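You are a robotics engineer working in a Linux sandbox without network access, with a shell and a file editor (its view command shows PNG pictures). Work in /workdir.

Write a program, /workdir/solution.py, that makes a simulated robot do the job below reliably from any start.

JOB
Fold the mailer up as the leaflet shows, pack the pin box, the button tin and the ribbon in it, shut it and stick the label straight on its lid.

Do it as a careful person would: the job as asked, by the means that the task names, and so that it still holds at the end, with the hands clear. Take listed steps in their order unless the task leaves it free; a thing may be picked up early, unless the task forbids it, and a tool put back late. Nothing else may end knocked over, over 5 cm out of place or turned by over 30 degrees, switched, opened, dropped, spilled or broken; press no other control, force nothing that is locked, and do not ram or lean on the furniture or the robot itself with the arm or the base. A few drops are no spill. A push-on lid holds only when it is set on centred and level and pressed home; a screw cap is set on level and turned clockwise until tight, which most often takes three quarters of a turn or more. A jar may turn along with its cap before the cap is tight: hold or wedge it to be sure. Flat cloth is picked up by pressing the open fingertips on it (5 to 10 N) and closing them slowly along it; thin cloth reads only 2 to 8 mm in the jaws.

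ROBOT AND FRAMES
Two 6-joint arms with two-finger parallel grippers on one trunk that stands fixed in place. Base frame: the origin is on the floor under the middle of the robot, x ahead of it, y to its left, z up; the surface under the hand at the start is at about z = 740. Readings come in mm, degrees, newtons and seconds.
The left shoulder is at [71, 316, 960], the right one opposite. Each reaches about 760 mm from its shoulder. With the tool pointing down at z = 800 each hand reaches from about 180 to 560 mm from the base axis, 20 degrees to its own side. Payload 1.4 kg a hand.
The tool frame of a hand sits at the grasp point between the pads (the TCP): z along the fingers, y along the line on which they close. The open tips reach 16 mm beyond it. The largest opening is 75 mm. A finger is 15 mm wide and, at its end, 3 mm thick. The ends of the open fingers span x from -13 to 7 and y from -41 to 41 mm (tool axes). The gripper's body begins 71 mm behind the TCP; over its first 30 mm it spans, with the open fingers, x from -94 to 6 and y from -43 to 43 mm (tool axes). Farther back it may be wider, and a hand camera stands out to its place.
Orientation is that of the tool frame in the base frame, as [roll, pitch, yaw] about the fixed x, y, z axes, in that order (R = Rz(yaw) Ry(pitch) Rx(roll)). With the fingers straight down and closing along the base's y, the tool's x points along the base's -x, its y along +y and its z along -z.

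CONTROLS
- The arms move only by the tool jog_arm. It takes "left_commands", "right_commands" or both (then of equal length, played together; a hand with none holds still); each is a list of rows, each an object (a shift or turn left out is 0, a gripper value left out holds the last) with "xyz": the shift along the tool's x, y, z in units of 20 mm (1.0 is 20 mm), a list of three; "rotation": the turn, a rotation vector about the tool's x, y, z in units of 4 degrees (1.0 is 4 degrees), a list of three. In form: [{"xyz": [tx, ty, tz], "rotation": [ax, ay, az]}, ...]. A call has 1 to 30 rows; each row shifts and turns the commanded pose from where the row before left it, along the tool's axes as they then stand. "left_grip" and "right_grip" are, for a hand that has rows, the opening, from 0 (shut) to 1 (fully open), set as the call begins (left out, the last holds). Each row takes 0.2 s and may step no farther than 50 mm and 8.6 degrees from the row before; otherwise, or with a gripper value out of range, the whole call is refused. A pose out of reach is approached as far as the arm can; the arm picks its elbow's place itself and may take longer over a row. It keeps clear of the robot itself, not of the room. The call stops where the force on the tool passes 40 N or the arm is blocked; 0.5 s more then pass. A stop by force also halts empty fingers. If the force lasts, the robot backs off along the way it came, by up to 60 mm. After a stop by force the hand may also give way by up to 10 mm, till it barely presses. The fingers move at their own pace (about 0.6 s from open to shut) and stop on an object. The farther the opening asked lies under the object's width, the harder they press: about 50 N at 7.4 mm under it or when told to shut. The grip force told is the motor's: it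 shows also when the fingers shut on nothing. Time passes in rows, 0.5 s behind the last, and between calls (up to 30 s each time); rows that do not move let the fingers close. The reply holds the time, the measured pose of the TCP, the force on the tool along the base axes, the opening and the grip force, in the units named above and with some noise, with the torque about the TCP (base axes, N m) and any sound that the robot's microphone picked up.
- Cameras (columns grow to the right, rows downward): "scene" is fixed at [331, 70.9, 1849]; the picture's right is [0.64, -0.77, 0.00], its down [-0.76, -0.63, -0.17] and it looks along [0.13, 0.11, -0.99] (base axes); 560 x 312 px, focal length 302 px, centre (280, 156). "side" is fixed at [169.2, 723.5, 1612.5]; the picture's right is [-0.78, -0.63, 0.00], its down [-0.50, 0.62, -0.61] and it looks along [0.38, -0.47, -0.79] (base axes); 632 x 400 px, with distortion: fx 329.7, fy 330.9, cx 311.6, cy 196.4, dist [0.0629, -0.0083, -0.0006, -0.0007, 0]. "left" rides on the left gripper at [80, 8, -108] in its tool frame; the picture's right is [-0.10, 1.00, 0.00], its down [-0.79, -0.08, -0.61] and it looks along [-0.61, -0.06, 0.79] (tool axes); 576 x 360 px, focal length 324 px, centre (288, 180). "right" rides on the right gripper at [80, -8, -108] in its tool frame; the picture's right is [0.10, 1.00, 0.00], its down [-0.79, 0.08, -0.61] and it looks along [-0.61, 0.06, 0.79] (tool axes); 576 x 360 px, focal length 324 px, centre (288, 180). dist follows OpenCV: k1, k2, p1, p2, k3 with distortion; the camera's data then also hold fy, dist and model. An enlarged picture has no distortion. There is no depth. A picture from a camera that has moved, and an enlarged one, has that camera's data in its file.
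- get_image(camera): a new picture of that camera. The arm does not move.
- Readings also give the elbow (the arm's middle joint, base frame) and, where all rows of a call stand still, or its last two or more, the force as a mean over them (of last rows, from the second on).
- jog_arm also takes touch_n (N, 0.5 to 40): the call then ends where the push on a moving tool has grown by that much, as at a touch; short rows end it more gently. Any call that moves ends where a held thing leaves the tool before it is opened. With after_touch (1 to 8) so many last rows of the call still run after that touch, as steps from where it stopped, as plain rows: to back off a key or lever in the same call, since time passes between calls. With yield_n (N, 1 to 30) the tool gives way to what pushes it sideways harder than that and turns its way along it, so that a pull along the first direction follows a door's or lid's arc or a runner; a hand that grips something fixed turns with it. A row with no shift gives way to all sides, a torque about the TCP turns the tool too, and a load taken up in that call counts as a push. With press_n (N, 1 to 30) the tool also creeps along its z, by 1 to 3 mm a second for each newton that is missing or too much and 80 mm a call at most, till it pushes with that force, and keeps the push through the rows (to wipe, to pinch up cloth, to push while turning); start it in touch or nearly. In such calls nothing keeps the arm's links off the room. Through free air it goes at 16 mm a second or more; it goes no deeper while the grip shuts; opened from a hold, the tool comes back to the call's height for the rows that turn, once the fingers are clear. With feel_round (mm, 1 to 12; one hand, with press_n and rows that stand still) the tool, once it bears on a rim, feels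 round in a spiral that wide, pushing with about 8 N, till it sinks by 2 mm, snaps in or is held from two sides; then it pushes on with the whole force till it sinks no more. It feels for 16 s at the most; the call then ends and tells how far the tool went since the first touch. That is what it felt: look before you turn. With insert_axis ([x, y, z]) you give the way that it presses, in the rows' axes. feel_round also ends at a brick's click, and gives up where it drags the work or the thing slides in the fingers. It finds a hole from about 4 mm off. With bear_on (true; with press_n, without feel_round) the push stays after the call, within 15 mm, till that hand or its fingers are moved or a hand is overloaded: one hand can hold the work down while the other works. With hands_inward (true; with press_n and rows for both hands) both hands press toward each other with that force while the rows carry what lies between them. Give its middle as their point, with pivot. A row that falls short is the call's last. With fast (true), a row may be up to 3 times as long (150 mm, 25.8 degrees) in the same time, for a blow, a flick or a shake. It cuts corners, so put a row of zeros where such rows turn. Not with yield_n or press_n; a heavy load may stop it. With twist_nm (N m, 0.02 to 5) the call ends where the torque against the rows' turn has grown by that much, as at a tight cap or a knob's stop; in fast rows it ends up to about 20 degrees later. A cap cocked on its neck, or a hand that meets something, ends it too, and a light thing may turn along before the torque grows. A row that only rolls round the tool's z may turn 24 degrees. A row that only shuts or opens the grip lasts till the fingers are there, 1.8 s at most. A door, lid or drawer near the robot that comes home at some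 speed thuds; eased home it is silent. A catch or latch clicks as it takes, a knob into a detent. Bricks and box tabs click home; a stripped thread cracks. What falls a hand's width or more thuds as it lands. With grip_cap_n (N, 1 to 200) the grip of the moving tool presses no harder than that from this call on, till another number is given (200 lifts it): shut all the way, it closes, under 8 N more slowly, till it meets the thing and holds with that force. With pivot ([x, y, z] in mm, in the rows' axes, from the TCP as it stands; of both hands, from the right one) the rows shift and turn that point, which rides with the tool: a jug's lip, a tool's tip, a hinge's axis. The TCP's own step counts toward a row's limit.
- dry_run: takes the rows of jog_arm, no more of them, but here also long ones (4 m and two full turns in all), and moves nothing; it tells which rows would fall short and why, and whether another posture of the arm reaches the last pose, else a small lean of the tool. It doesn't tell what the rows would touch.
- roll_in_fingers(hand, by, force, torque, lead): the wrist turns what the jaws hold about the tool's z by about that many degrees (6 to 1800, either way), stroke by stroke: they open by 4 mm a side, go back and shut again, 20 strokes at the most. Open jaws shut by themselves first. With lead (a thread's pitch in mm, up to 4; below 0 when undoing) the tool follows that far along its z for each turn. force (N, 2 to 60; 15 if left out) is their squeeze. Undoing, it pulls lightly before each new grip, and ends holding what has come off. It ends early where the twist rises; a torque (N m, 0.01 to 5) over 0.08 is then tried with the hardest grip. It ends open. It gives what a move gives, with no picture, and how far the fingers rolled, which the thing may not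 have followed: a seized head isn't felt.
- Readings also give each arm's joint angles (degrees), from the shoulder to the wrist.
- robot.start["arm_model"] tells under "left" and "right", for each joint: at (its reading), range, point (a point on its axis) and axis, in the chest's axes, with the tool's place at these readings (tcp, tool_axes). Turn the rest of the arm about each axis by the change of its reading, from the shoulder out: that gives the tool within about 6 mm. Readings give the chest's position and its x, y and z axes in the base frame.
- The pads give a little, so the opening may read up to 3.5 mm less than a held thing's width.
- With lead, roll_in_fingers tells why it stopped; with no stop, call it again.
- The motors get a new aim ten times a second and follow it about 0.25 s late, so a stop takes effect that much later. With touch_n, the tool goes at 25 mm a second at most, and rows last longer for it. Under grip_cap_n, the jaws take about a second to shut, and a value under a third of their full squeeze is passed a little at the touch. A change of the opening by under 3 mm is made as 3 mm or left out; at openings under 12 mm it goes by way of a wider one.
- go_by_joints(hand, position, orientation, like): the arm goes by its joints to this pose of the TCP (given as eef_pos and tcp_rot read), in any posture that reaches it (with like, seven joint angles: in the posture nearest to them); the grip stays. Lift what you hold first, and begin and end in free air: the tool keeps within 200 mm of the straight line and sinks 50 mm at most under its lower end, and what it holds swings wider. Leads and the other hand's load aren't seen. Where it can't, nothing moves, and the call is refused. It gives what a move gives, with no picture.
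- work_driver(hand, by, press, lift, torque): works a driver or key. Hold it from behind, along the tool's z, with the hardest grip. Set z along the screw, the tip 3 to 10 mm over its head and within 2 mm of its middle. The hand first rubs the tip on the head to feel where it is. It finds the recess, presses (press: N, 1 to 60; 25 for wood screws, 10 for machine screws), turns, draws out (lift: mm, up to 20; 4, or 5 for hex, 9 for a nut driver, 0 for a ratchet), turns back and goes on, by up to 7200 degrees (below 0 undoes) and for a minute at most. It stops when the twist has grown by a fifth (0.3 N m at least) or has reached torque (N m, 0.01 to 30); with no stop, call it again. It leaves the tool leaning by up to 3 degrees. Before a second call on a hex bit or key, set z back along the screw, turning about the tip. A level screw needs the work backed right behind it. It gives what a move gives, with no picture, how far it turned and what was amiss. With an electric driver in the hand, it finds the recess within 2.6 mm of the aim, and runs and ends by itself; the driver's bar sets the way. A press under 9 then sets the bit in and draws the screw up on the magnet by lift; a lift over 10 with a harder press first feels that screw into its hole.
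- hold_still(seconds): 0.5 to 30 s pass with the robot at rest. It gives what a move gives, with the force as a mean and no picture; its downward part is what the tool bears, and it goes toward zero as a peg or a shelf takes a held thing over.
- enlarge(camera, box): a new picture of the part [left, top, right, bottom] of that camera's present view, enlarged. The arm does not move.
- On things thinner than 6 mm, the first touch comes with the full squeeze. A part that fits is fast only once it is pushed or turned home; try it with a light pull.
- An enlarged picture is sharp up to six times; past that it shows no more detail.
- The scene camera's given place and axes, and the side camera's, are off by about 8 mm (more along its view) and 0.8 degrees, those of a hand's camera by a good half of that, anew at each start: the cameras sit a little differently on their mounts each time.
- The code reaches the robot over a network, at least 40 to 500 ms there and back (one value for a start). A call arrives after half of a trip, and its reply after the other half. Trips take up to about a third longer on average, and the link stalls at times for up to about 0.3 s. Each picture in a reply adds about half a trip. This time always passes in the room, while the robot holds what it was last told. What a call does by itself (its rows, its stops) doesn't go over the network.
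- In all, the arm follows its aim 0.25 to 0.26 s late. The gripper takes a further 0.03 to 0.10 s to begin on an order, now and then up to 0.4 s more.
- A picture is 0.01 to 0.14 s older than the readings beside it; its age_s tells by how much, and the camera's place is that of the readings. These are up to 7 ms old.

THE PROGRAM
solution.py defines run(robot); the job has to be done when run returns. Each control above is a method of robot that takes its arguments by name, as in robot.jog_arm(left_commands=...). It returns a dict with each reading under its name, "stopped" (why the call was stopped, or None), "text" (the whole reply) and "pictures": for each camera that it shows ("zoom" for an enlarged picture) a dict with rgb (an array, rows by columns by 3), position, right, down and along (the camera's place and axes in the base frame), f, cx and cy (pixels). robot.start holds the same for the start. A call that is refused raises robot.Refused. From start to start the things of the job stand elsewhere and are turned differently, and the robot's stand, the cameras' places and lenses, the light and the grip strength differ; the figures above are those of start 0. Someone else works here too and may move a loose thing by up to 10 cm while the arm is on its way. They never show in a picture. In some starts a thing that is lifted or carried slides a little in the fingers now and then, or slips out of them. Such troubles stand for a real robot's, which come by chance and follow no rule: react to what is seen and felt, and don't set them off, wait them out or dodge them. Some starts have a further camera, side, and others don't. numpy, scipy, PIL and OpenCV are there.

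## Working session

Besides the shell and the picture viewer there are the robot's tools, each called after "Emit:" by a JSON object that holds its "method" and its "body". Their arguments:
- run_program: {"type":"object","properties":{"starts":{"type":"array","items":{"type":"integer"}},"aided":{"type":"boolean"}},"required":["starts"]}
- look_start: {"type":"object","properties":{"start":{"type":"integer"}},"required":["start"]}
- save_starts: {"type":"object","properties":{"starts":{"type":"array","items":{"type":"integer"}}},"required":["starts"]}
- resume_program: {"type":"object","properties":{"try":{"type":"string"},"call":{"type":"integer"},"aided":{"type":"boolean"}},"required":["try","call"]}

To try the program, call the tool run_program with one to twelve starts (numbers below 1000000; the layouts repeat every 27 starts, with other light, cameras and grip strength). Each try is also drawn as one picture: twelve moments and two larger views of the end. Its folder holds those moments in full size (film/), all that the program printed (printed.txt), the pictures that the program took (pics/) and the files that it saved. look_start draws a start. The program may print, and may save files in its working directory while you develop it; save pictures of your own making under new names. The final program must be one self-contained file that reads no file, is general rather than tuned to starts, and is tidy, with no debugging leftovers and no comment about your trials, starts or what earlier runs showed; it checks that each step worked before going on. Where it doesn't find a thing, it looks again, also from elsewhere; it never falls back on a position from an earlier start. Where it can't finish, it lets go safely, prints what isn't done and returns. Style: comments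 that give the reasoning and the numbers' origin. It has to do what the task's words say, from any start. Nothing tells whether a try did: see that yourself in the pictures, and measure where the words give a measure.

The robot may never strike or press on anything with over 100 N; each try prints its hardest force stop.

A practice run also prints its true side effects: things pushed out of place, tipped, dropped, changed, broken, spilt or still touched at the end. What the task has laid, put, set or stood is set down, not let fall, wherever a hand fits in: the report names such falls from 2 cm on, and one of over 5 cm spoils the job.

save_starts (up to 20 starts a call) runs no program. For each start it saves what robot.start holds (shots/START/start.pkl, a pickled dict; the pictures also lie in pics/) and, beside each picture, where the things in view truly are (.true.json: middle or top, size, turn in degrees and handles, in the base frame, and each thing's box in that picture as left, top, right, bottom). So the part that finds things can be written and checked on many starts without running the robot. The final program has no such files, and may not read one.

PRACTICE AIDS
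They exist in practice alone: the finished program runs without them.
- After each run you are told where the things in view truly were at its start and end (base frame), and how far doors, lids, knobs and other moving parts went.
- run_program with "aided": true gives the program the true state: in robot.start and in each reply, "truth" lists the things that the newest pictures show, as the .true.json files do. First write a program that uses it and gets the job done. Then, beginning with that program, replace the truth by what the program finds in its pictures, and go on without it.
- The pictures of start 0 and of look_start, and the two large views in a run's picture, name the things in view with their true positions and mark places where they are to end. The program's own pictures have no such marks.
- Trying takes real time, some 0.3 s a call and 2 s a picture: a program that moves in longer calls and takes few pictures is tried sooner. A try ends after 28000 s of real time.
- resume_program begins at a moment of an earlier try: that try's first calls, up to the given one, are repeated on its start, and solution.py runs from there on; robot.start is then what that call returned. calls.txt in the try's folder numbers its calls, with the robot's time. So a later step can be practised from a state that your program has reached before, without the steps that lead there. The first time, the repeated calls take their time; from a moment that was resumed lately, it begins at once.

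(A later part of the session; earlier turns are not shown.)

```bash
cd /workdir && wc -l src/*.py exp.py && cat src/lid.py && cat exp.py
```

```text
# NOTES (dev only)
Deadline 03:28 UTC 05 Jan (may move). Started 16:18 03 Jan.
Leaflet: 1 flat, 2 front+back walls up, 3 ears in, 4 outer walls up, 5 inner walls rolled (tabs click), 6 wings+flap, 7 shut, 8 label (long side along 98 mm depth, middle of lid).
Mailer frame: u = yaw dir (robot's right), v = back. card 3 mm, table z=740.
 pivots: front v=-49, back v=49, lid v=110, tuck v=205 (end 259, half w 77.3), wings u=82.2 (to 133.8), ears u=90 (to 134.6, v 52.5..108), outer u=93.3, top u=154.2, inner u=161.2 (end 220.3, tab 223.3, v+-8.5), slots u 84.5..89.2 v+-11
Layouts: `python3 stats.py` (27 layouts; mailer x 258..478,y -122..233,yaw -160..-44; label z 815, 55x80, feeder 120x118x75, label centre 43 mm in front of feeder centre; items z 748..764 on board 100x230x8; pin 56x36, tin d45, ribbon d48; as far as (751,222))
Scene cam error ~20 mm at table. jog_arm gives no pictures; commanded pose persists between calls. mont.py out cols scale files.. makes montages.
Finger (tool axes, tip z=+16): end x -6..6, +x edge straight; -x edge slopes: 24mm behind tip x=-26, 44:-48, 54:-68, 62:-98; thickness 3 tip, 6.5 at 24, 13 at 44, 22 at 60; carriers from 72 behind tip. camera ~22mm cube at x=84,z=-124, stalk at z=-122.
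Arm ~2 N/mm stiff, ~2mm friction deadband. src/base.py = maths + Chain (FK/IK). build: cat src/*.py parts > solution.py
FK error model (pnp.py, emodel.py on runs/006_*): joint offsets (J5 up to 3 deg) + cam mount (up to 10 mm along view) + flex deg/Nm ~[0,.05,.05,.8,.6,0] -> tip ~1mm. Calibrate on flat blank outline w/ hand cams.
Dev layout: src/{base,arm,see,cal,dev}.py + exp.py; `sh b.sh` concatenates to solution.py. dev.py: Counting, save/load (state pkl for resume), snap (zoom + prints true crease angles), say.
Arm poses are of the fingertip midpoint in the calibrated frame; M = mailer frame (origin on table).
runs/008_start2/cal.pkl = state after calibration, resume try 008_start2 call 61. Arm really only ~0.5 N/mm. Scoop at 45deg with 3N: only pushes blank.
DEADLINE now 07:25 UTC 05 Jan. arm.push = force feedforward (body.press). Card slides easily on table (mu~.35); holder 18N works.
Edge lift WORKS: finger inner face at 15deg from vertical, tip on table, push 4N toward hinge, then raise (friction).
Wrist roll: right hand tool x (camera side) can point +u, -v and diagonals between/around, NOT -u or +v; left mirrored. `python3 dry.py` runs solution.py on a kinematic stand-in (reach check).
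   247 src/arm.py
   160 src/base.py
    59 src/box.py
    57 src/cal.py
   119 src/dev.py
    87 src/fit.py
   323 src/fold.py
   130 src/lid.py
    96 src/mot0.py
    66 src/old_lift.py
    89 src/pack.py
    90 src/plan.py
   207 src/see.py
    61 src/shape.py
   248 src/work.py
     4 exp.py
  2043 total


# ---------------------------------------------------------------------------------------------- shutting

def lid_frame(lid, flap=0):
    """The tuck flap's frame; with the flap straight, that is the lid's too."""
    return functools.reduce(np.dot, [about(PANELS[name].hinge, PANELS[name].axis, deg) for name, deg in (('back wall', 90), ('lid', lid), ('tuck flap', flap))])


def by_flap(u, v, lid, flap, slant, camera=1):
    """The jaws hold the flap from its free edge, slanting to their own side, their tips at u, v of the flat blank."""
    F = lid_frame(lid, flap)
    return Key(apply(F, (u, v, CARD / 2)), F[:3, :3] @ axes(-way(90 - slant), camera * way(-slant)), CARD, angles={'lid': lid, 'tuck flap': flap})


def by_lid(bench, arm):
    """The jaws reach over the flap down to the lid and press the mailer down by it."""
    rest = bench.mailer.angles['lid']

    def make(u, slant):
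        shut = by_flap(u, 195, rest, 0, slant)
        opened = shut.moved(0, width=36)
        return [opened.back(85), opened, shut, by_flap(u, 195, 0, 0, slant).moved(0, push=-7 * Z)]

    return variants([arm], make, ['lid', 'tuck flap'], u=around(55, 10, 2, 1), slant=around(25, 10, 2, 1))


def fold_wing(bench, arm, goal=156):
    """Shut fingers sweep a wing in. It has to stay within a few degrees of square, or it lands on the side wall or
    on the contents; its crease has no stop, so the last degrees are made in small steps."""
    name = 'right lid wing'
    crease = Crease(bench.mailer, name, arm.side, 157, depth=10)

    def make(first, last, tilt, roll):
        def at(deg, radius, share=0):
            toward = np.interp(deg, [0, goal], [first, last])
            key = crease.key(deg, radius, lean(toward, tilt, toward + roll))
            return key.moved(0, push=share * key.push)
        behind = at(crease.rest, 40).moved(-16 * crease.outward(crease.rest + 90))
        sweep = [at(deg, 41, 0.45) for deg in np.linspace(crease.rest, goal - 8, 8)]
        home = [at(deg, radius).moved(0, angles={name: max(deg, 92)}) for deg, radius in ((125, 40), (95, 41), (65, 46))]
        return [behind.back(45), behind] + sweep + home + [home[-1].back(45)]

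    stroke = bench.choose(variants([arm], make, [name], first=around(0, 10, 1, 1), last=around(-25, 10, 2, 1),
                                   tilt=around(60, 8, 2, 1), roll=around(0, 30, 3, 0)), 'fold the ' + name)
    keys = stroke.keys
    bench.begin(stroke)
    bench.poise(stroke, keys[1])
    bench.go(stroke, *keys[2:10], mm=10)
    key = keys[9]
    for _ in range(9):
        bench.follow_holder()
        short = goal - crease.polar(bench.fingertip(stroke), key.R)[0]; peek(bench, f'est {goal - short:.0f}', stroke)
        if short < 2:
            break
        key = key.moved(0, push=key.push + np.clip(short / 12, 0.25, 0.8) * crease.outward(goal + 80))
        bench.go(stroke, key, key)
    bench.body.wait(6)
    bench.go(stroke, *keys[10:], mm=10)
    bench.mailer = bench.mailer.folded({name: 92}, arm.side)


def fold_flap(bench):
    """The jaws turn the flap forward. The hand can go no lower than level, so the lid is bent back meanwhile."""
    def make(u, slant, most):
        turned = [by_flap(u, 226, -0.28 * deg, deg, slant).moved(0, push=vec(0, 1, -2) * deg / 55) for deg in np.linspace(rest, most, 7)]
        home = by_flap(u, 226, 0, stays(most), slant)
        opened = [key.moved(0, width=30, push=0 * Z) for key in (by_flap(u, 226, bench.mailer.angles['lid'], rest, slant), home)]
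        return [opened[0].back(55), opened[0]] + turned + [home, opened[1], opened[1].back(50)]

    rest = bench.mailer.angles['tuck flap']
    stroke, holder = bench.choose_pair(variants(bench.body.arms, make, ['tuck flap'], u=around(10, 15, 0, 2), slant=around(8, 12, 0, 3), most=around(116, 8, 2, 0, 2)),
                                       lambda stroke: on_side_wall(bench.body.other(stroke.arm)), 'fold the tuck flap')
    keys = stroke.keys
    hold(bench, holder)
    bench.begin(stroke)
    bench.poise(stroke, keys[1])
    bench.go(stroke, *[keys[2]] * 3, squeeze=CARD)
    bench.go(stroke, *keys[2:9], squeeze=CARD)
    bench.body.wait(7); peek(bench, f'{keys[8].point}', stroke)
    bench.go(stroke, keys[9], squeeze=CARD)
    bench.go(stroke, keys[10], *keys[10:]); peek(bench, 'free', stroke)
    let_go(bench, holder)
    bench.mailer = bench.mailer.folded(keys[-1].angles)


def on_side_wall(arm):
    """Shut fingers press on the top of a side wall, leaning away from the lid's wing."""
    def make(v, toward, tilt):
        down = Key((90.5, v, 64 + 3 * sin(tilt)), lean(toward, tilt, toward - 90), 0).moved(-3 * cos(tilt) * X)
        return [down.back(45).moved(10 * Z), down.moved(6 * Z), down, down.moved(0, push=-18 * Z, angles={'lid': 60})]

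    return variants([arm], make, list(LATCHED) + ['right lid wing', 'lid'], v=around(-10, 12, 1, 1), toward=around(0, 12, 2, 0), tilt=around(45, 8, 1, 1))


def astride(lid, flap, u, pitch, force=0, level=None):
    """One fingertip lies on the lid, 22 mm from the flap's crease, and the other 38 mm out on the flap; or, with
    level, the jaws are level and that wide, and only the first touches."""
    A, B = lid_frame(lid), lid_frame(lid, flap)
    a, b = apply(A, (u, 183, 0)), apply(B, (u, 243, 0))
    roll = turn(X, 0 if level else heading((a - b)[1:]))
    R = roll @ lean(0, pitch, 0)
    push = (force + np.clip(lid / 8, 0, 3)) * A[:3, 2] + (0 if level else max(0, flap - 70) / 18) * B[:3, 2]
    return Key(a + 6 * sin(pitch) * roll[:, 2], R, level or np.linalg.norm(a - b), finger_toward(R, roll[:, 1]), push, {'lid': lid, 'tuck flap': flap})


def tuck_in(bench):
    """One finger brings the lid down while the other bends the flap in. The flap clears the front wall only when it is
    bent to 107 degrees, and reaches that wall with the lid at 57."""
    lid, flap = bench.mailer.angles['lid'], bench.mailer.angles['tuck flap']

    def make(**how):
        behind = astride(lid, flap, level=70, **how).moved(10 * Y, push=0 * Z)
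        keys = [behind.moved(75 * Z), behind] + [astride(deg, flap, level=70, **how) for deg in np.linspace(lid, 44, 3)]
        keys += [astride(44, deg, **how) for deg in np.linspace(flap, 122, 5)]
        keys += [astride(*step, **how) for step in ((53, 122), (63, 122))]
        keys += [astride(deg, 180 - deg, force=force, level=40, **how) for deg, force in ((70, 1), (80, 2), (90, 2), (90, 12))]
        return keys + [keys[-1].moved(z * Z, push=0 * Z) for z in (0, 45)]

    stroke, holder = bench.choose_pair(variants(bench.body.arms, make, ['tuck flap', 'front wall', 'lid'], u=around(0, 20, 0, 2), pitch=around(30, 8, 2, 2)),
                                       lambda stroke: on_side_wall(bench.body.other(stroke.arm)), 'shut the lid')
    keys = stroke.keys
    hold(bench, holder)
    bench.begin(stroke)
    bench.poise(stroke, keys[1])
    bench.go(stroke, *keys[2:4], mm=8)
    for part in [[key] for key in keys[12:]] if bench.insist(stroke, *keys[4:12], grip_cap_n=10) else [[keys[0]]]:
        bench.go(stroke, *part, mm=8); key = part[-1]; peek(bench, f'{key.point} {key.push}', stroke, key.finger)
    bench.mailer = bench.mailer.folded({'lid': 90, 'tuck flap': 90})
    let_go(bench, holder)
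def run(robot):
    bench, d = resume(robot, '068_start2/flap.pkl'); L, R = arms = bench.body.arms
    PEEK.update(cams=('side',), size=110, at=(0, 0, 90)); only_lid()
    tuck_in(bench); look(bench); keep(bench, "shut")
```

```bash
cd /workdir && cat src/base.py src/arm.py src/shape.py src/box.py
```

```text
import copy
import functools
import itertools
import re

import numpy as np
import cv2
from scipy import ndimage
from scipy.optimize import least_squares
from scipy.spatial import cKDTree
from scipy.spatial.transform import Rotation as Rot

X, Y, Z = np.eye(3)


class Trouble(Exception):
    """A step that could not be done; the text says which."""


# ---------------------------------------------------------------------------------------------- geometry

def vec(*a):
    return np.array(a, float)


def unit(a):
    a = np.asarray(a, float)
    return a / np.linalg.norm(a)


def sin(deg):
    return np.sin(np.radians(deg))


def cos(deg):
    return np.cos(np.radians(deg))


def heading(v):
    return np.degrees(np.arctan2(v[1], v[0]))


def wrap(deg, period=360):
    return (deg + period / 2) % period - period / 2


def turn(axis, deg):
    return cv2.Rodrigues(unit(axis) * np.radians(deg))[0]


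def rotvec(R):
    return Rot.from_matrix(R).as_rotvec()


def pose(p, R=np.eye(3)):
    T = np.eye(4)
    T[:3, :3], T[:3, 3] = R, p
    return T


def nudge(x):
    """A small pose change from six numbers: mm and a rotation vector in degrees."""
    return pose(x[:3], cv2.Rodrigues(np.radians(x[3:6]))[0])


def inv(T):
    return pose(-T[:3, :3].T @ T[:3, 3], T[:3, :3].T)


def apply(T, pts):
    return np.asarray(pts, float) @ T[:3, :3].T + T[:3, 3]


def shifted(T, by):
    return pose(T[:3, 3] + by, T[:3, :3])


def about(point, axis, deg):
    R = turn(axis, deg)
    return pose(point - R @ np.asarray(point, float), R)


def axes(z, x=None, y=None):
    """Tool axes with the fingers along z, and x or y as near as can be to the given one."""
    z = unit(z)
    x = np.cross(y, z) if x is None else np.asarray(x, float)
    x = unit(x - z * (z @ x))
    return np.column_stack([x, np.cross(z, x), z])


def between(A, B, t):
    R = A[:3, :3] @ cv2.Rodrigues(t * rotvec(A[:3, :3].T @ B[:3, :3]))[0]
    return pose(A[:3, 3] + t * (B[:3, 3] - A[:3, 3]), R)


def gap(A, B):
    return np.linalg.norm(A[:3, 3] - B[:3, 3]), np.degrees(np.linalg.norm(rotvec(A[:3, :3].T @ B[:3, :3])))


def cross(a, b):
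    """np.cross for rows of three, without its overhead."""
    return a[..., [1, 2, 0]] * b[..., [2, 0, 1]] - a[..., [2, 0, 1]] * b[..., [1, 2, 0]]


class Chain:
    """The arm's six joints, from robot.start["arm_model"] (its third entry is a dummy)."""
    REAL = [0, 1, 3, 4, 5, 6]
    # Rough masses (kg) of upper arm, forearm, the two wrist links and the gripper of an arm this size.
    MASS = np.triu(np.tile([1.2, 1.0, 0.45, 0.35, 0.6], (6, 1)), -1)

    def __init__(self, model, chest):
        self.q0 = np.array(model['at'])[self.REAL]
        self.axis = np.array([unit(a) for a in np.array(model['axis'])[self.REAL]])
        self.point = np.array(model['point'])[self.REAL] + chest
        self.lo, self.hi = np.array(model['range'])[self.REAL].T
        self.tool = pose(np.array(model['tcp']) + chest, Rot.from_matrix(np.array(model['tool_axes']).T).as_matrix())
        self.K = np.array([[[0, -a[2], a[1]], [a[2], 0, -a[0]], [-a[1], a[0], 0]] for a in self.axis])
        self.KK = self.K @ self.K

    def joints(self, q):
        """Tool pose, and each joint's axis and point, at these angles."""
        a = np.radians(q - self.q0)[:, None, None]
        Rs = np.eye(3) + np.sin(a) * self.K + (1 - np.cos(a)) * self.KK
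        R, t, ax, pt = np.eye(3), np.zeros(3), [], []
        for Ri, w, p in zip(Rs, self.axis, self.point):
            ax.append(R @ w)
            pt.append(R @ p + t)
            R = R @ Ri
            t = pt[-1] - R @ p
        return pose(t, R) @ self.tool, np.array(ax), np.array(pt)

    def fk(self, q):
        return self.joints(q)[0]

    def weight(self, q):
        """Torque of the arm's own weight on each joint (N m)."""
        T, ax, pt = self.joints(q)
        middles = np.vstack([(pt[1:4] + pt[2:5]) / 2, pt[5], apply(T, [-44, 0, -90])])
        lever = self.MASS @ middles - self.MASS.sum(1)[:, None] * pt
        return 9.81e-3 * (cross(lever, -Z) * ax).sum(1)

    def ik(self, T, q, lever=200):
        """Joint angles for T near q, and what is left of the error (mm; a turn counts at this lever)."""
        q, last = np.array(q, float), np.inf
        for i in range(40):
            F, ax, pt = self.joints(q)
            e = np.r_[T[:3, 3] - F[:3, 3], lever * cv2.Rodrigues(T[:3, :3] @ F[:3, :3].T)[0].ravel()]
            left = np.linalg.norm(e)
            if left < 0.05 or (i > 8 and left > 0.995 * last):
                break
            last = left
            J = np.vstack([cross(ax, F[:3, 3] - pt).T, lever * ax.T])
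            damp = lever ** 2 / 400 * np.eye(6)
            dq = np.degrees(np.linalg.solve(J.T @ J + damp, J.T @ e))
            pinned = ((q <= self.lo) & (dq < 0)) | ((q >= self.hi) & (dq > 0))
            if pinned.any():
                J[:, pinned] = 0
                dq = np.degrees(np.linalg.solve(J.T @ J + damp, J.T @ e))
            q = np.clip(q + dq * min(1, 25 / (np.abs(dq).max() + 1e-9)), self.lo, self.hi)
        return q, left


# ---------------------------------------------------------------------------------------------- the arms

TIP = 16.0                                      # the fingertips lie this far beyond the TCP
FLEX = vec(0, 0.05, 0.05, 0.75, 0.55, 0)        # degrees that each joint sags, unseen by its motor, per N m of weight
GIVE = vec(0.06, 0.06, 0.06, 0.42, 0.42, 0.42)  # the same per N m of push, from pressing a fingertip on the table
STICK = vec(0.28, 0.65, 0.45, 0.38, 0.40, 0.45)  # degrees by which friction lets each joint trail its aim
STIFF = vec(80, 80, 80, 10, 10, 10)             # N m per radian between a joint and its aim


class Arm:
    """One arm. Poses are those of the point between the fingertips, where it truly is (see calibrate)."""

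    def __init__(self, name, start):
        self.name = name
        self.side = 1 if name == 'right' else -1
        self.chain = Chain(start['arm_model'][name], np.array(start['chest position']))
        self.offset = np.zeros(6)               # error of each motor's zero, degrees
        self.read(start)
        self.mount = inv(self.reading) @ Picture(start['pictures'][name]).T
        self.grip = 1.0
        self.load = 0                           # how far beyond the fingertips the middle of a carried thing lies
        self.contact = np.zeros(3)              # where the hand pushes, from between the fingertips in tool axes
        self.resync()

    def read(self, reply):
        n = self.name
        self.reading = pose(reply[n + '_eef_pos'], Rot.from_euler('xyz', reply[n + '_tcp_rot'], degrees=True).as_matrix())
        self.q = self.chain.ik(self.reading, np.array(reply[n + '_joint angles'])[Chain.REAL])[0]
        self.force = np.array(reply.get(n + '_mean force', reply[n + '_force']))
        self.width = reply[n + '_width']

    def resync(self):
        """The robot takes its present pose as its aim at the start and after a stop."""
        self.sent, self.aim_q, self.lead = self.reading.copy(), self.q.copy(), np.zeros(6)
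        self.wanted = self.q.copy()
        self.push = np.zeros(3)                 # force that the fingertips are to put on what they touch, N

    def bend(self, q):
        return self.offset + FLEX * self.chain.weight(q)

    def tool(self, q):
        return self.chain.fk(q + self.bend(q))

    def tips(self, q):
        return self.tool(q) @ pose(TIP * Z)

    @property
    def torque(self):
        """What the joints put on the things touched, from how far they trail their aims (N m)."""
        return STIFF * np.radians(self.wanted - self.q)

    @property
    def felt(self):
        """The force that the fingertip puts on what it touches. The joints with the least friction count most."""
        T, ax, pt = self.chain.joints(self.q)
        doubt = STIFF * np.radians(STICK)
        return np.linalg.lstsq(cross(ax, apply(T, TIP * Z + self.contact) - pt) / 1000 / doubt[:, None], self.torque / doubt, rcond=None)[0]

    @property
    def now(self):
        return self.tips(self.q - GIVE * self.torque)

    @property
    def aim(self):
        return self.tips(self.aim_q)

    def follow(self, T, q, lever=200):
        """Motor angles near q that put the fingertips at T, and the error left."""
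        true, left = self.chain.ik(T @ pose(-TIP * Z), q + self.bend(q), lever)
        return true - self.bend(true - self.offset), left

    def solve(self, T):
        """As follow, but from any posture; joints at their very ends count as error."""
        best = None
        for seed in [self.aim_q] + [vec(self.aim_q[0], 30, 85, 35, 90, roll) for roll in (0, 85, -85)]:
            q, left = self.follow(T, seed)
            left += max(0, 1.5 - self.room(q))
            if best is None or left < best[1]:
                best = q, left
            if left < 0.5:
                break
        return best

    def room(self, q):
        return np.min(np.r_[q - self.chain.lo, self.chain.hi - q])

    def path(self, way, mm, deg):
        """Motor angles, row by row, along straight lines through the poses of way."""
        out, A, q = [], self.aim, self.aim_q
        for B in way:
            d, a = gap(A, B)
            n = max(1, int(np.ceil(max(d / mm, a / deg) - 1e-6)))
            for i in range(n):
                q, left = self.follow(between(A, B, (i + 1) / n), q)
                if left > 6:
                    raise Trouble(f'the {self.name} arm cannot reach {B[:3, 3].round()}')
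                out.append(q)
            A = B
        return out

    def row(self, q, fast=False):
        """The jog row toward q. Each joint is aimed ahead by its friction, in the way that it last moved."""
        if len(q) > 6:
            q, self.push = q[:6], q[6:]
        self.lead = np.clip(self.lead + 6 * (q - self.aim_q), -STICK, STICK)
        self.aim_q = q
        return self.send(fast)

    def strained(self, q, push, contact):
        """The angles to aim the soft joints at, so that they stand at q and push with that force."""
        T, ax, pt = self.chain.joints(q)
        return q + cross(ax, apply(T, TIP * Z + contact) - pt) @ push / 1000 * (np.degrees(1 / STIFF) + GIVE)

    def force_for(self, shift):
        """By how much the push has to grow to shift a free fingertip that far."""
        T, ax, pt = self.chain.joints(self.q)
        J = cross(ax, apply(T, TIP * Z + self.contact) - pt)
        return np.linalg.solve(J.T / STIFF @ J / 1000, shift)

    def send(self, fast=False):
        self.wanted = self.strained(self.aim_q, self.push, self.contact)
        T = self.chain.fk(np.clip(self.wanted + self.lead, self.chain.lo + 0.3, self.chain.hi - 0.3))
        d, a = gap(self.sent, T)
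        T = between(self.sent, T, min(1, (3 if fast else 1) / max(d / 49.5, a / 8.5, 0.1)))
        D, self.sent = inv(self.sent) @ T, T
        return {'xyz': (D[:3, 3] / 20).tolist(), 'rotation': (np.degrees(rotvec(D[:3, :3])) / 4).tolist()}


class Body:
    """Both arms and the cameras."""

    def __init__(self, robot):
        self.robot = robot
        self.left, self.right = Arm('left', robot.start), Arm('right', robot.start)
        self.arms = (self.left, self.right)
        self.heard = ''

    def other(self, arm):
        return self.left if arm is self.right else self.right

    def take(self, reply):
        for arm in self.arms:
            arm.read(reply)
        self.heard += ''.join(line for line in reply['text'].splitlines() if line.startswith('heard'))
        return reply

    def play(self, paths, **options):
        """Run the paths {arm: motor angles} together.

        Card that springs out of the jaws stops a call, and so may the jolt when it gives under a push; then go on."""
        n, first, jolts = max(map(len, paths.values())), 0, 0
        while first < n:
            args, last = dict(options), min(n, first + 30)
            for arm, path in paths.items():
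                args[arm.name + '_commands'] = [arm.row(path[min(i, len(path) - 1)], options.get('fast')) for i in range(first, last)]
                args[arm.name + '_grip'] = arm.grip
            reply = self.take(self.robot.jog_arm(**args))
            stop = re.search(r'row (\d+) \((\w+) hand\): the (held thing|force)', reply['text'])
            jolts += bool(stop) and stop[3] == 'force'
            if stop and (stop[3] != 'force' or jolts < 3 and np.linalg.norm(getattr(self, stop[2]).push) > 10):
                self.anchor(*self.arms)
                paths = {arm: paths.get(arm, [arm.aim_q]) for arm in self.arms}
                last, n = first + int(stop[1]) - 1, n + 2
            elif reply['stopped'] or 'out of reach' in reply['text']:
                self.anchor(*self.arms)
                for arm in self.arms:
                    arm.resync()
                raise Trouble('an arm was stopped on its way')
            first = last

    def anchor(self, *arms):
        """After a stop the robot aims at wherever it was just then. Rows are relative, so give it a known aim."""
        for arm in arms:
            arm.sent = arm.reading
            self.take(self.robot.go_by_joints(hand=arm.name, position=arm.sent[:3, 3].tolist(), like=np.insert(arm.q, 2, 0).tolist(),
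                                              orientation=Rot.from_matrix(arm.sent[:3, :3]).as_euler('xyz', degrees=True).tolist()))

    def move(self, arm, *way, mm=25, deg=6, **options):
        return self.play({arm: arm.path(way, mm, deg)}, **options)

    def shift(self, arm, by, **options):
        return self.move(arm, shifted(arm.aim, by), **options)

    def rise(self, arm, height):
        """Straight up to this height over the table; where a joint ends, the wrist leans instead."""
        T, path = arm.aim, [arm.aim_q]
        for z in np.arange(T[2, 3] + 25, TABLE + height + 25, 25):
            path.append(arm.follow(shifted(T, (min(z, TABLE + height) - T[2, 3]) * Z), path[-1], lever=40)[0])
        return len(path) == 1 or self.play({arm: path[1:]})

    def press(self, arm, force, rows=4):
        """Ease the push of the fingertips over to this force (a vector, N)."""
        start, out = arm.push, []
        for t in np.arange(1, rows + 1) / rows:
            arm.push = start + t * (force - start)
            out.append(arm.send())
        self.take(self.robot.jog_arm(**{arm.name + '_commands': out}))

    def set_grip(self, arm, width, **options):
        arm.grip = float(np.clip(width / 75, 0, 1))
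        self.play({arm: [arm.aim_q] * 4}, **options)

    def wait(self, seconds=0.5):
        self.take(self.robot.hold_still(seconds=seconds))

    def settle(self, *arms, within=0.8):
        """In free air: work off what friction has left between the fingertips and their aim."""
        for _ in range(5):
            off = [arm for arm in arms if gap(arm.now, arm.aim)[0] > within]
            if not off:
                return
            for arm in off:
                miss = arm.aim_q - arm.q
                back = (miss * arm.lead < 0) & (np.abs(miss) > 0.07)
                arm.lead = np.clip(np.where(back, 0.8 * STICK * np.sign(miss), arm.lead + miss), -2.5, 2.5)
            self.take(self.robot.jog_arm(**{arm.name + '_commands': [arm.send(), {}] for arm in off}))

    def swing(self, arm, T):
        """Rows to T through free air: the fingertips go straight, and the wrist turns the way its joints allow."""
        q1, left = arm.solve(T)
        if left > 6:
            raise Trouble(f'the {arm.name} arm cannot reach {T[:3, 3].round()}')
        q0, p0, p1 = arm.aim_q, arm.aim[:3, 3], T[:3, 3]
        n = int(max(np.linalg.norm(p1 - p0) / 32, np.abs(q1 - q0).max() / 5.5, gap(arm.aim, T)[1] / 6)) + 1
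        out = []
        for t in np.arange(1, n + 1) / n:
            q = q0 + t * (q1 - q0)
            straight, left = arm.follow(pose(p0 + t * (p1 - p0), arm.tips(q)[:3, :3]), q)
            out.append(straight if left < 30 else q)
        return out + [q1]

    def fly(self, arm, T):
        return self.play({arm: self.swing(arm, T)})

    def look(self, camera, box=None):
        """A new picture; that of a hand camera carries the calibrated place of its camera."""
        arm = {'left': self.left, 'right': self.right}.get(camera)
        if box is None:
            pic = Picture(self.robot.get_image(camera=camera)['pictures'][camera])
        else:
            pic = Picture(self.robot.enlarge(camera=camera, box=[int(round(b)) for b in box])['pictures']['zoom'])
        if arm:
            pic.q = arm.q.copy()
            pic.T = arm.tool(arm.q) @ arm.mount
        return pic


# ---------------------------------------------------------------------------------------------- room that an arm takes
# Measured from pictures of one hand taken by the other. Tool axes, from the fingertips, in mm.

FINGER_BACK = vec(0, 24, 44, 55, 68)        # distance behind the tip,
FINGER_HEEL = vec(-6, -26, -48, -62, -94)   # where its sloping edge lies there (the straight one is at x = 6),
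FINGER_THICK = vec(3, 6.5, 12, 16, 22)      # and how thick it is
PALM = 79                                   # the fingers' carriers bridge the jaws this far behind the tips
PLATE = np.array([[x, y, z] for x in (-94, -44, 6) for y in (-43, 0, 43) for z in (-87, -104)])
LENS = vec(85, 0, -133)
AXLE = vec(-44, 0, -133)                    # the last joint's axis, where the camera's stalk sits on it
WRIST = vec(-44, 0, -182)


def outside(*beyond):
    """Distance from a solid, given how far points lie beyond each of its faces; below zero inside."""
    b = np.array(beyond)
    return np.sqrt((np.maximum(b, 0) ** 2).sum(0)) + np.minimum(b.max(0), 0)


class Shape:
    """An arm in one posture: wedges for the fingers, a slab for their rails and balls for the rest."""

    def __init__(self, arm, q, width):
        T, _, joint = arm.chain.joints(q + arm.bend(q))
        self.T, self.width = T @ pose(TIP * Z), width
        lens, axle, wrist = apply(self.T, [LENS - 8 * arm.side * Y, AXLE, WRIST])
        runs = [(lens, lens, 1, 17), (axle, lens, 8, 7), (axle, wrist, 3, 33), (joint[4], 1.35 * joint[4] - 0.35 * wrist, 2, 39),
                (joint[3], joint[3], 1, 44), (joint[3], joint[2], 7, 36), (joint[2], joint[1], 5, 42)]
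        runs += [(self.T[:3, 3], apply(self.T, arm.load * Z), 3, 30)] if arm.load else []
        self.balls = np.vstack([np.linspace(a, b, n) for a, b, n, _ in runs])
        self.radii = np.concatenate([np.full(n, r) for _, _, n, r in runs])

    def corners(self):
        fingers = [np.c_[x + 0 * FINGER_BACK, s * (self.width / 2 + FINGER_THICK), -FINGER_BACK] for x in (FINGER_HEEL, 6) for s in (1, -1)]
        return apply(self.T, np.vstack(fingers + [PLATE]))

    def from_fingers(self, pts):
        x, y, z = apply(inv(self.T), pts).T
        y = np.abs(y) - self.width / 2
        return outside(np.maximum(-y, y - np.interp(-z, FINGER_BACK, FINGER_THICK)), np.maximum(z, -87 - z),
                       np.maximum(x - 6, 0.65 * (np.interp(-z, FINGER_BACK, FINGER_HEEL) - x)))

    def from_rest(self, pts):
        x, y, z = apply(inv(self.T), pts).T
        balls = np.sqrt(np.maximum((pts ** 2).sum(1)[:, None] + (self.balls ** 2).sum(1) - 2 * pts @ self.balls.T, 0)) - self.radii
        return np.minimum(outside(np.abs(x + 44) - 50, np.abs(y) - 43, np.abs(z + 95.5) - 8.5), balls.min(1))

    def points(self):
        corners = self.corners()
        return np.vstack([corners, self.balls]), np.r_[np.zeros(len(corners)), self.radii]

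    def from_arm(self, other):
        return min((np.minimum(a.from_fingers(pts), a.from_rest(pts)) - radii).min()
                   for a, (pts, radii) in ((self, other.points()), (other, self.points())))

    def from_trunk(self):
        """The trunk's front and top, as found with dry runs."""
        pts, radii = self.points()
        return (outside(pts[:, 0] - 170, pts[:, 2] - 865) - radii).min()


# ---------------------------------------------------------------------------------------------- the mailer

def rectangle(u0, u1, v0, v1):
    return [(u0, v0), (u1, v0), (u1, v1), (u0, v1)]


class Panel:
    """A stiff piece of the blank. It hangs on its parent by a crease that lies `at` mm along `out`."""

    def __init__(self, parent, out, at, shape):
        self.parent, self.out, self.at = parent, out, at
        self.hinge, self.axis = at * out + CARD / 2 * Z, np.cross(out, Z)
        self.shape = np.c_[shape, np.full(len(shape), CARD / 2)]
        self.length = np.ptp(self.shape @ self.axis)
        rim = [np.linspace(a, b, int(np.linalg.norm(b - a) / 5) + 1, endpoint=False) for a, b in zip(self.shape, np.roll(self.shape, -1, 0))]
        lo, hi = self.shape.min(0), self.shape.max(0)
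        grid = [(u, v, CARD / 2) for u in np.arange(lo[0] + 6, hi[0], 8) for v in np.arange(lo[1] + 6, hi[1], 8)
                if cv2.pointPolygonTest(np.float32(shape), (u, v), True) > 3]
        self.points = np.vstack(rim + [np.reshape(grid, (-1, 3))])


def cut_panels():
    panels = {'floor': Panel(None, Y, 0, rectangle(-93.3, 93.3, -49, 49)),
              'front wall': Panel('floor', -Y, 49, mirrored(FRONT[1:] + [(90.5, -49)])),
              'back wall': Panel('floor', Y, 49, rectangle(-90.5, 90.5, 49, 110.3)),
              'lid': Panel('back wall', Y, 110, rectangle(-82.6, 82.6, 110, 205)),
              'tuck flap': Panel('lid', Y, 205, mirrored(FLAP))}
    for name, s in (('right', 1), ('left', -1)):
        for part, parent, at, shape in (('front ear', 'front wall', 90, np.array(EAR) * [1, -1]), ('back ear', 'back wall', 90, EAR),
                                        ('lid wing', 'lid', 82.2, WING), ('outer wall', 'floor', 93.3, rectangle(93.3, 154.2, -50, 50)),
                                        ('wall top', name + ' outer wall', 154.2, rectangle(154.2, 161.2, -46.2, 46.2)),
                                        ('inner wall', name + ' wall top', 161.2, [(161.2, -46), (220.2, -43.2), (220.2, 43.2), (161.2, 46)])):
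            panels[f'{name} {part}'] = Panel(parent, s * X, at, np.array(shape) * [s, 1])
    return panels


PANELS = cut_panels()


def on_side(name, side):
    return name if side > 0 else ' '.join({'right': 'left', 'left': 'right'}.get(word, word) for word in name.split())


class Mailer:
    """Where the mailer stands (M) and how far each crease is folded, in degrees."""

    def __init__(self, M, angles=None):
        self.M, self.angles = M, dict(dict.fromkeys(PANELS, 0.0), **(angles or {}))
        self.frames = {}
        for name, panel in PANELS.items():
            self.frames[name] = self.frames[panel.parent] @ about(panel.hinge, panel.axis, self.angles[name]) if panel.parent else M

    def folded(self, angles, side=1):
        return Mailer(self.M, {**self.angles, **{on_side(name, side): deg for name, deg in angles.items()}}) if angles else self

    def points(self, names):
        return np.vstack([np.empty((0, 3))] + [apply(self.frames[n], PANELS[n].points) for n in names])
```

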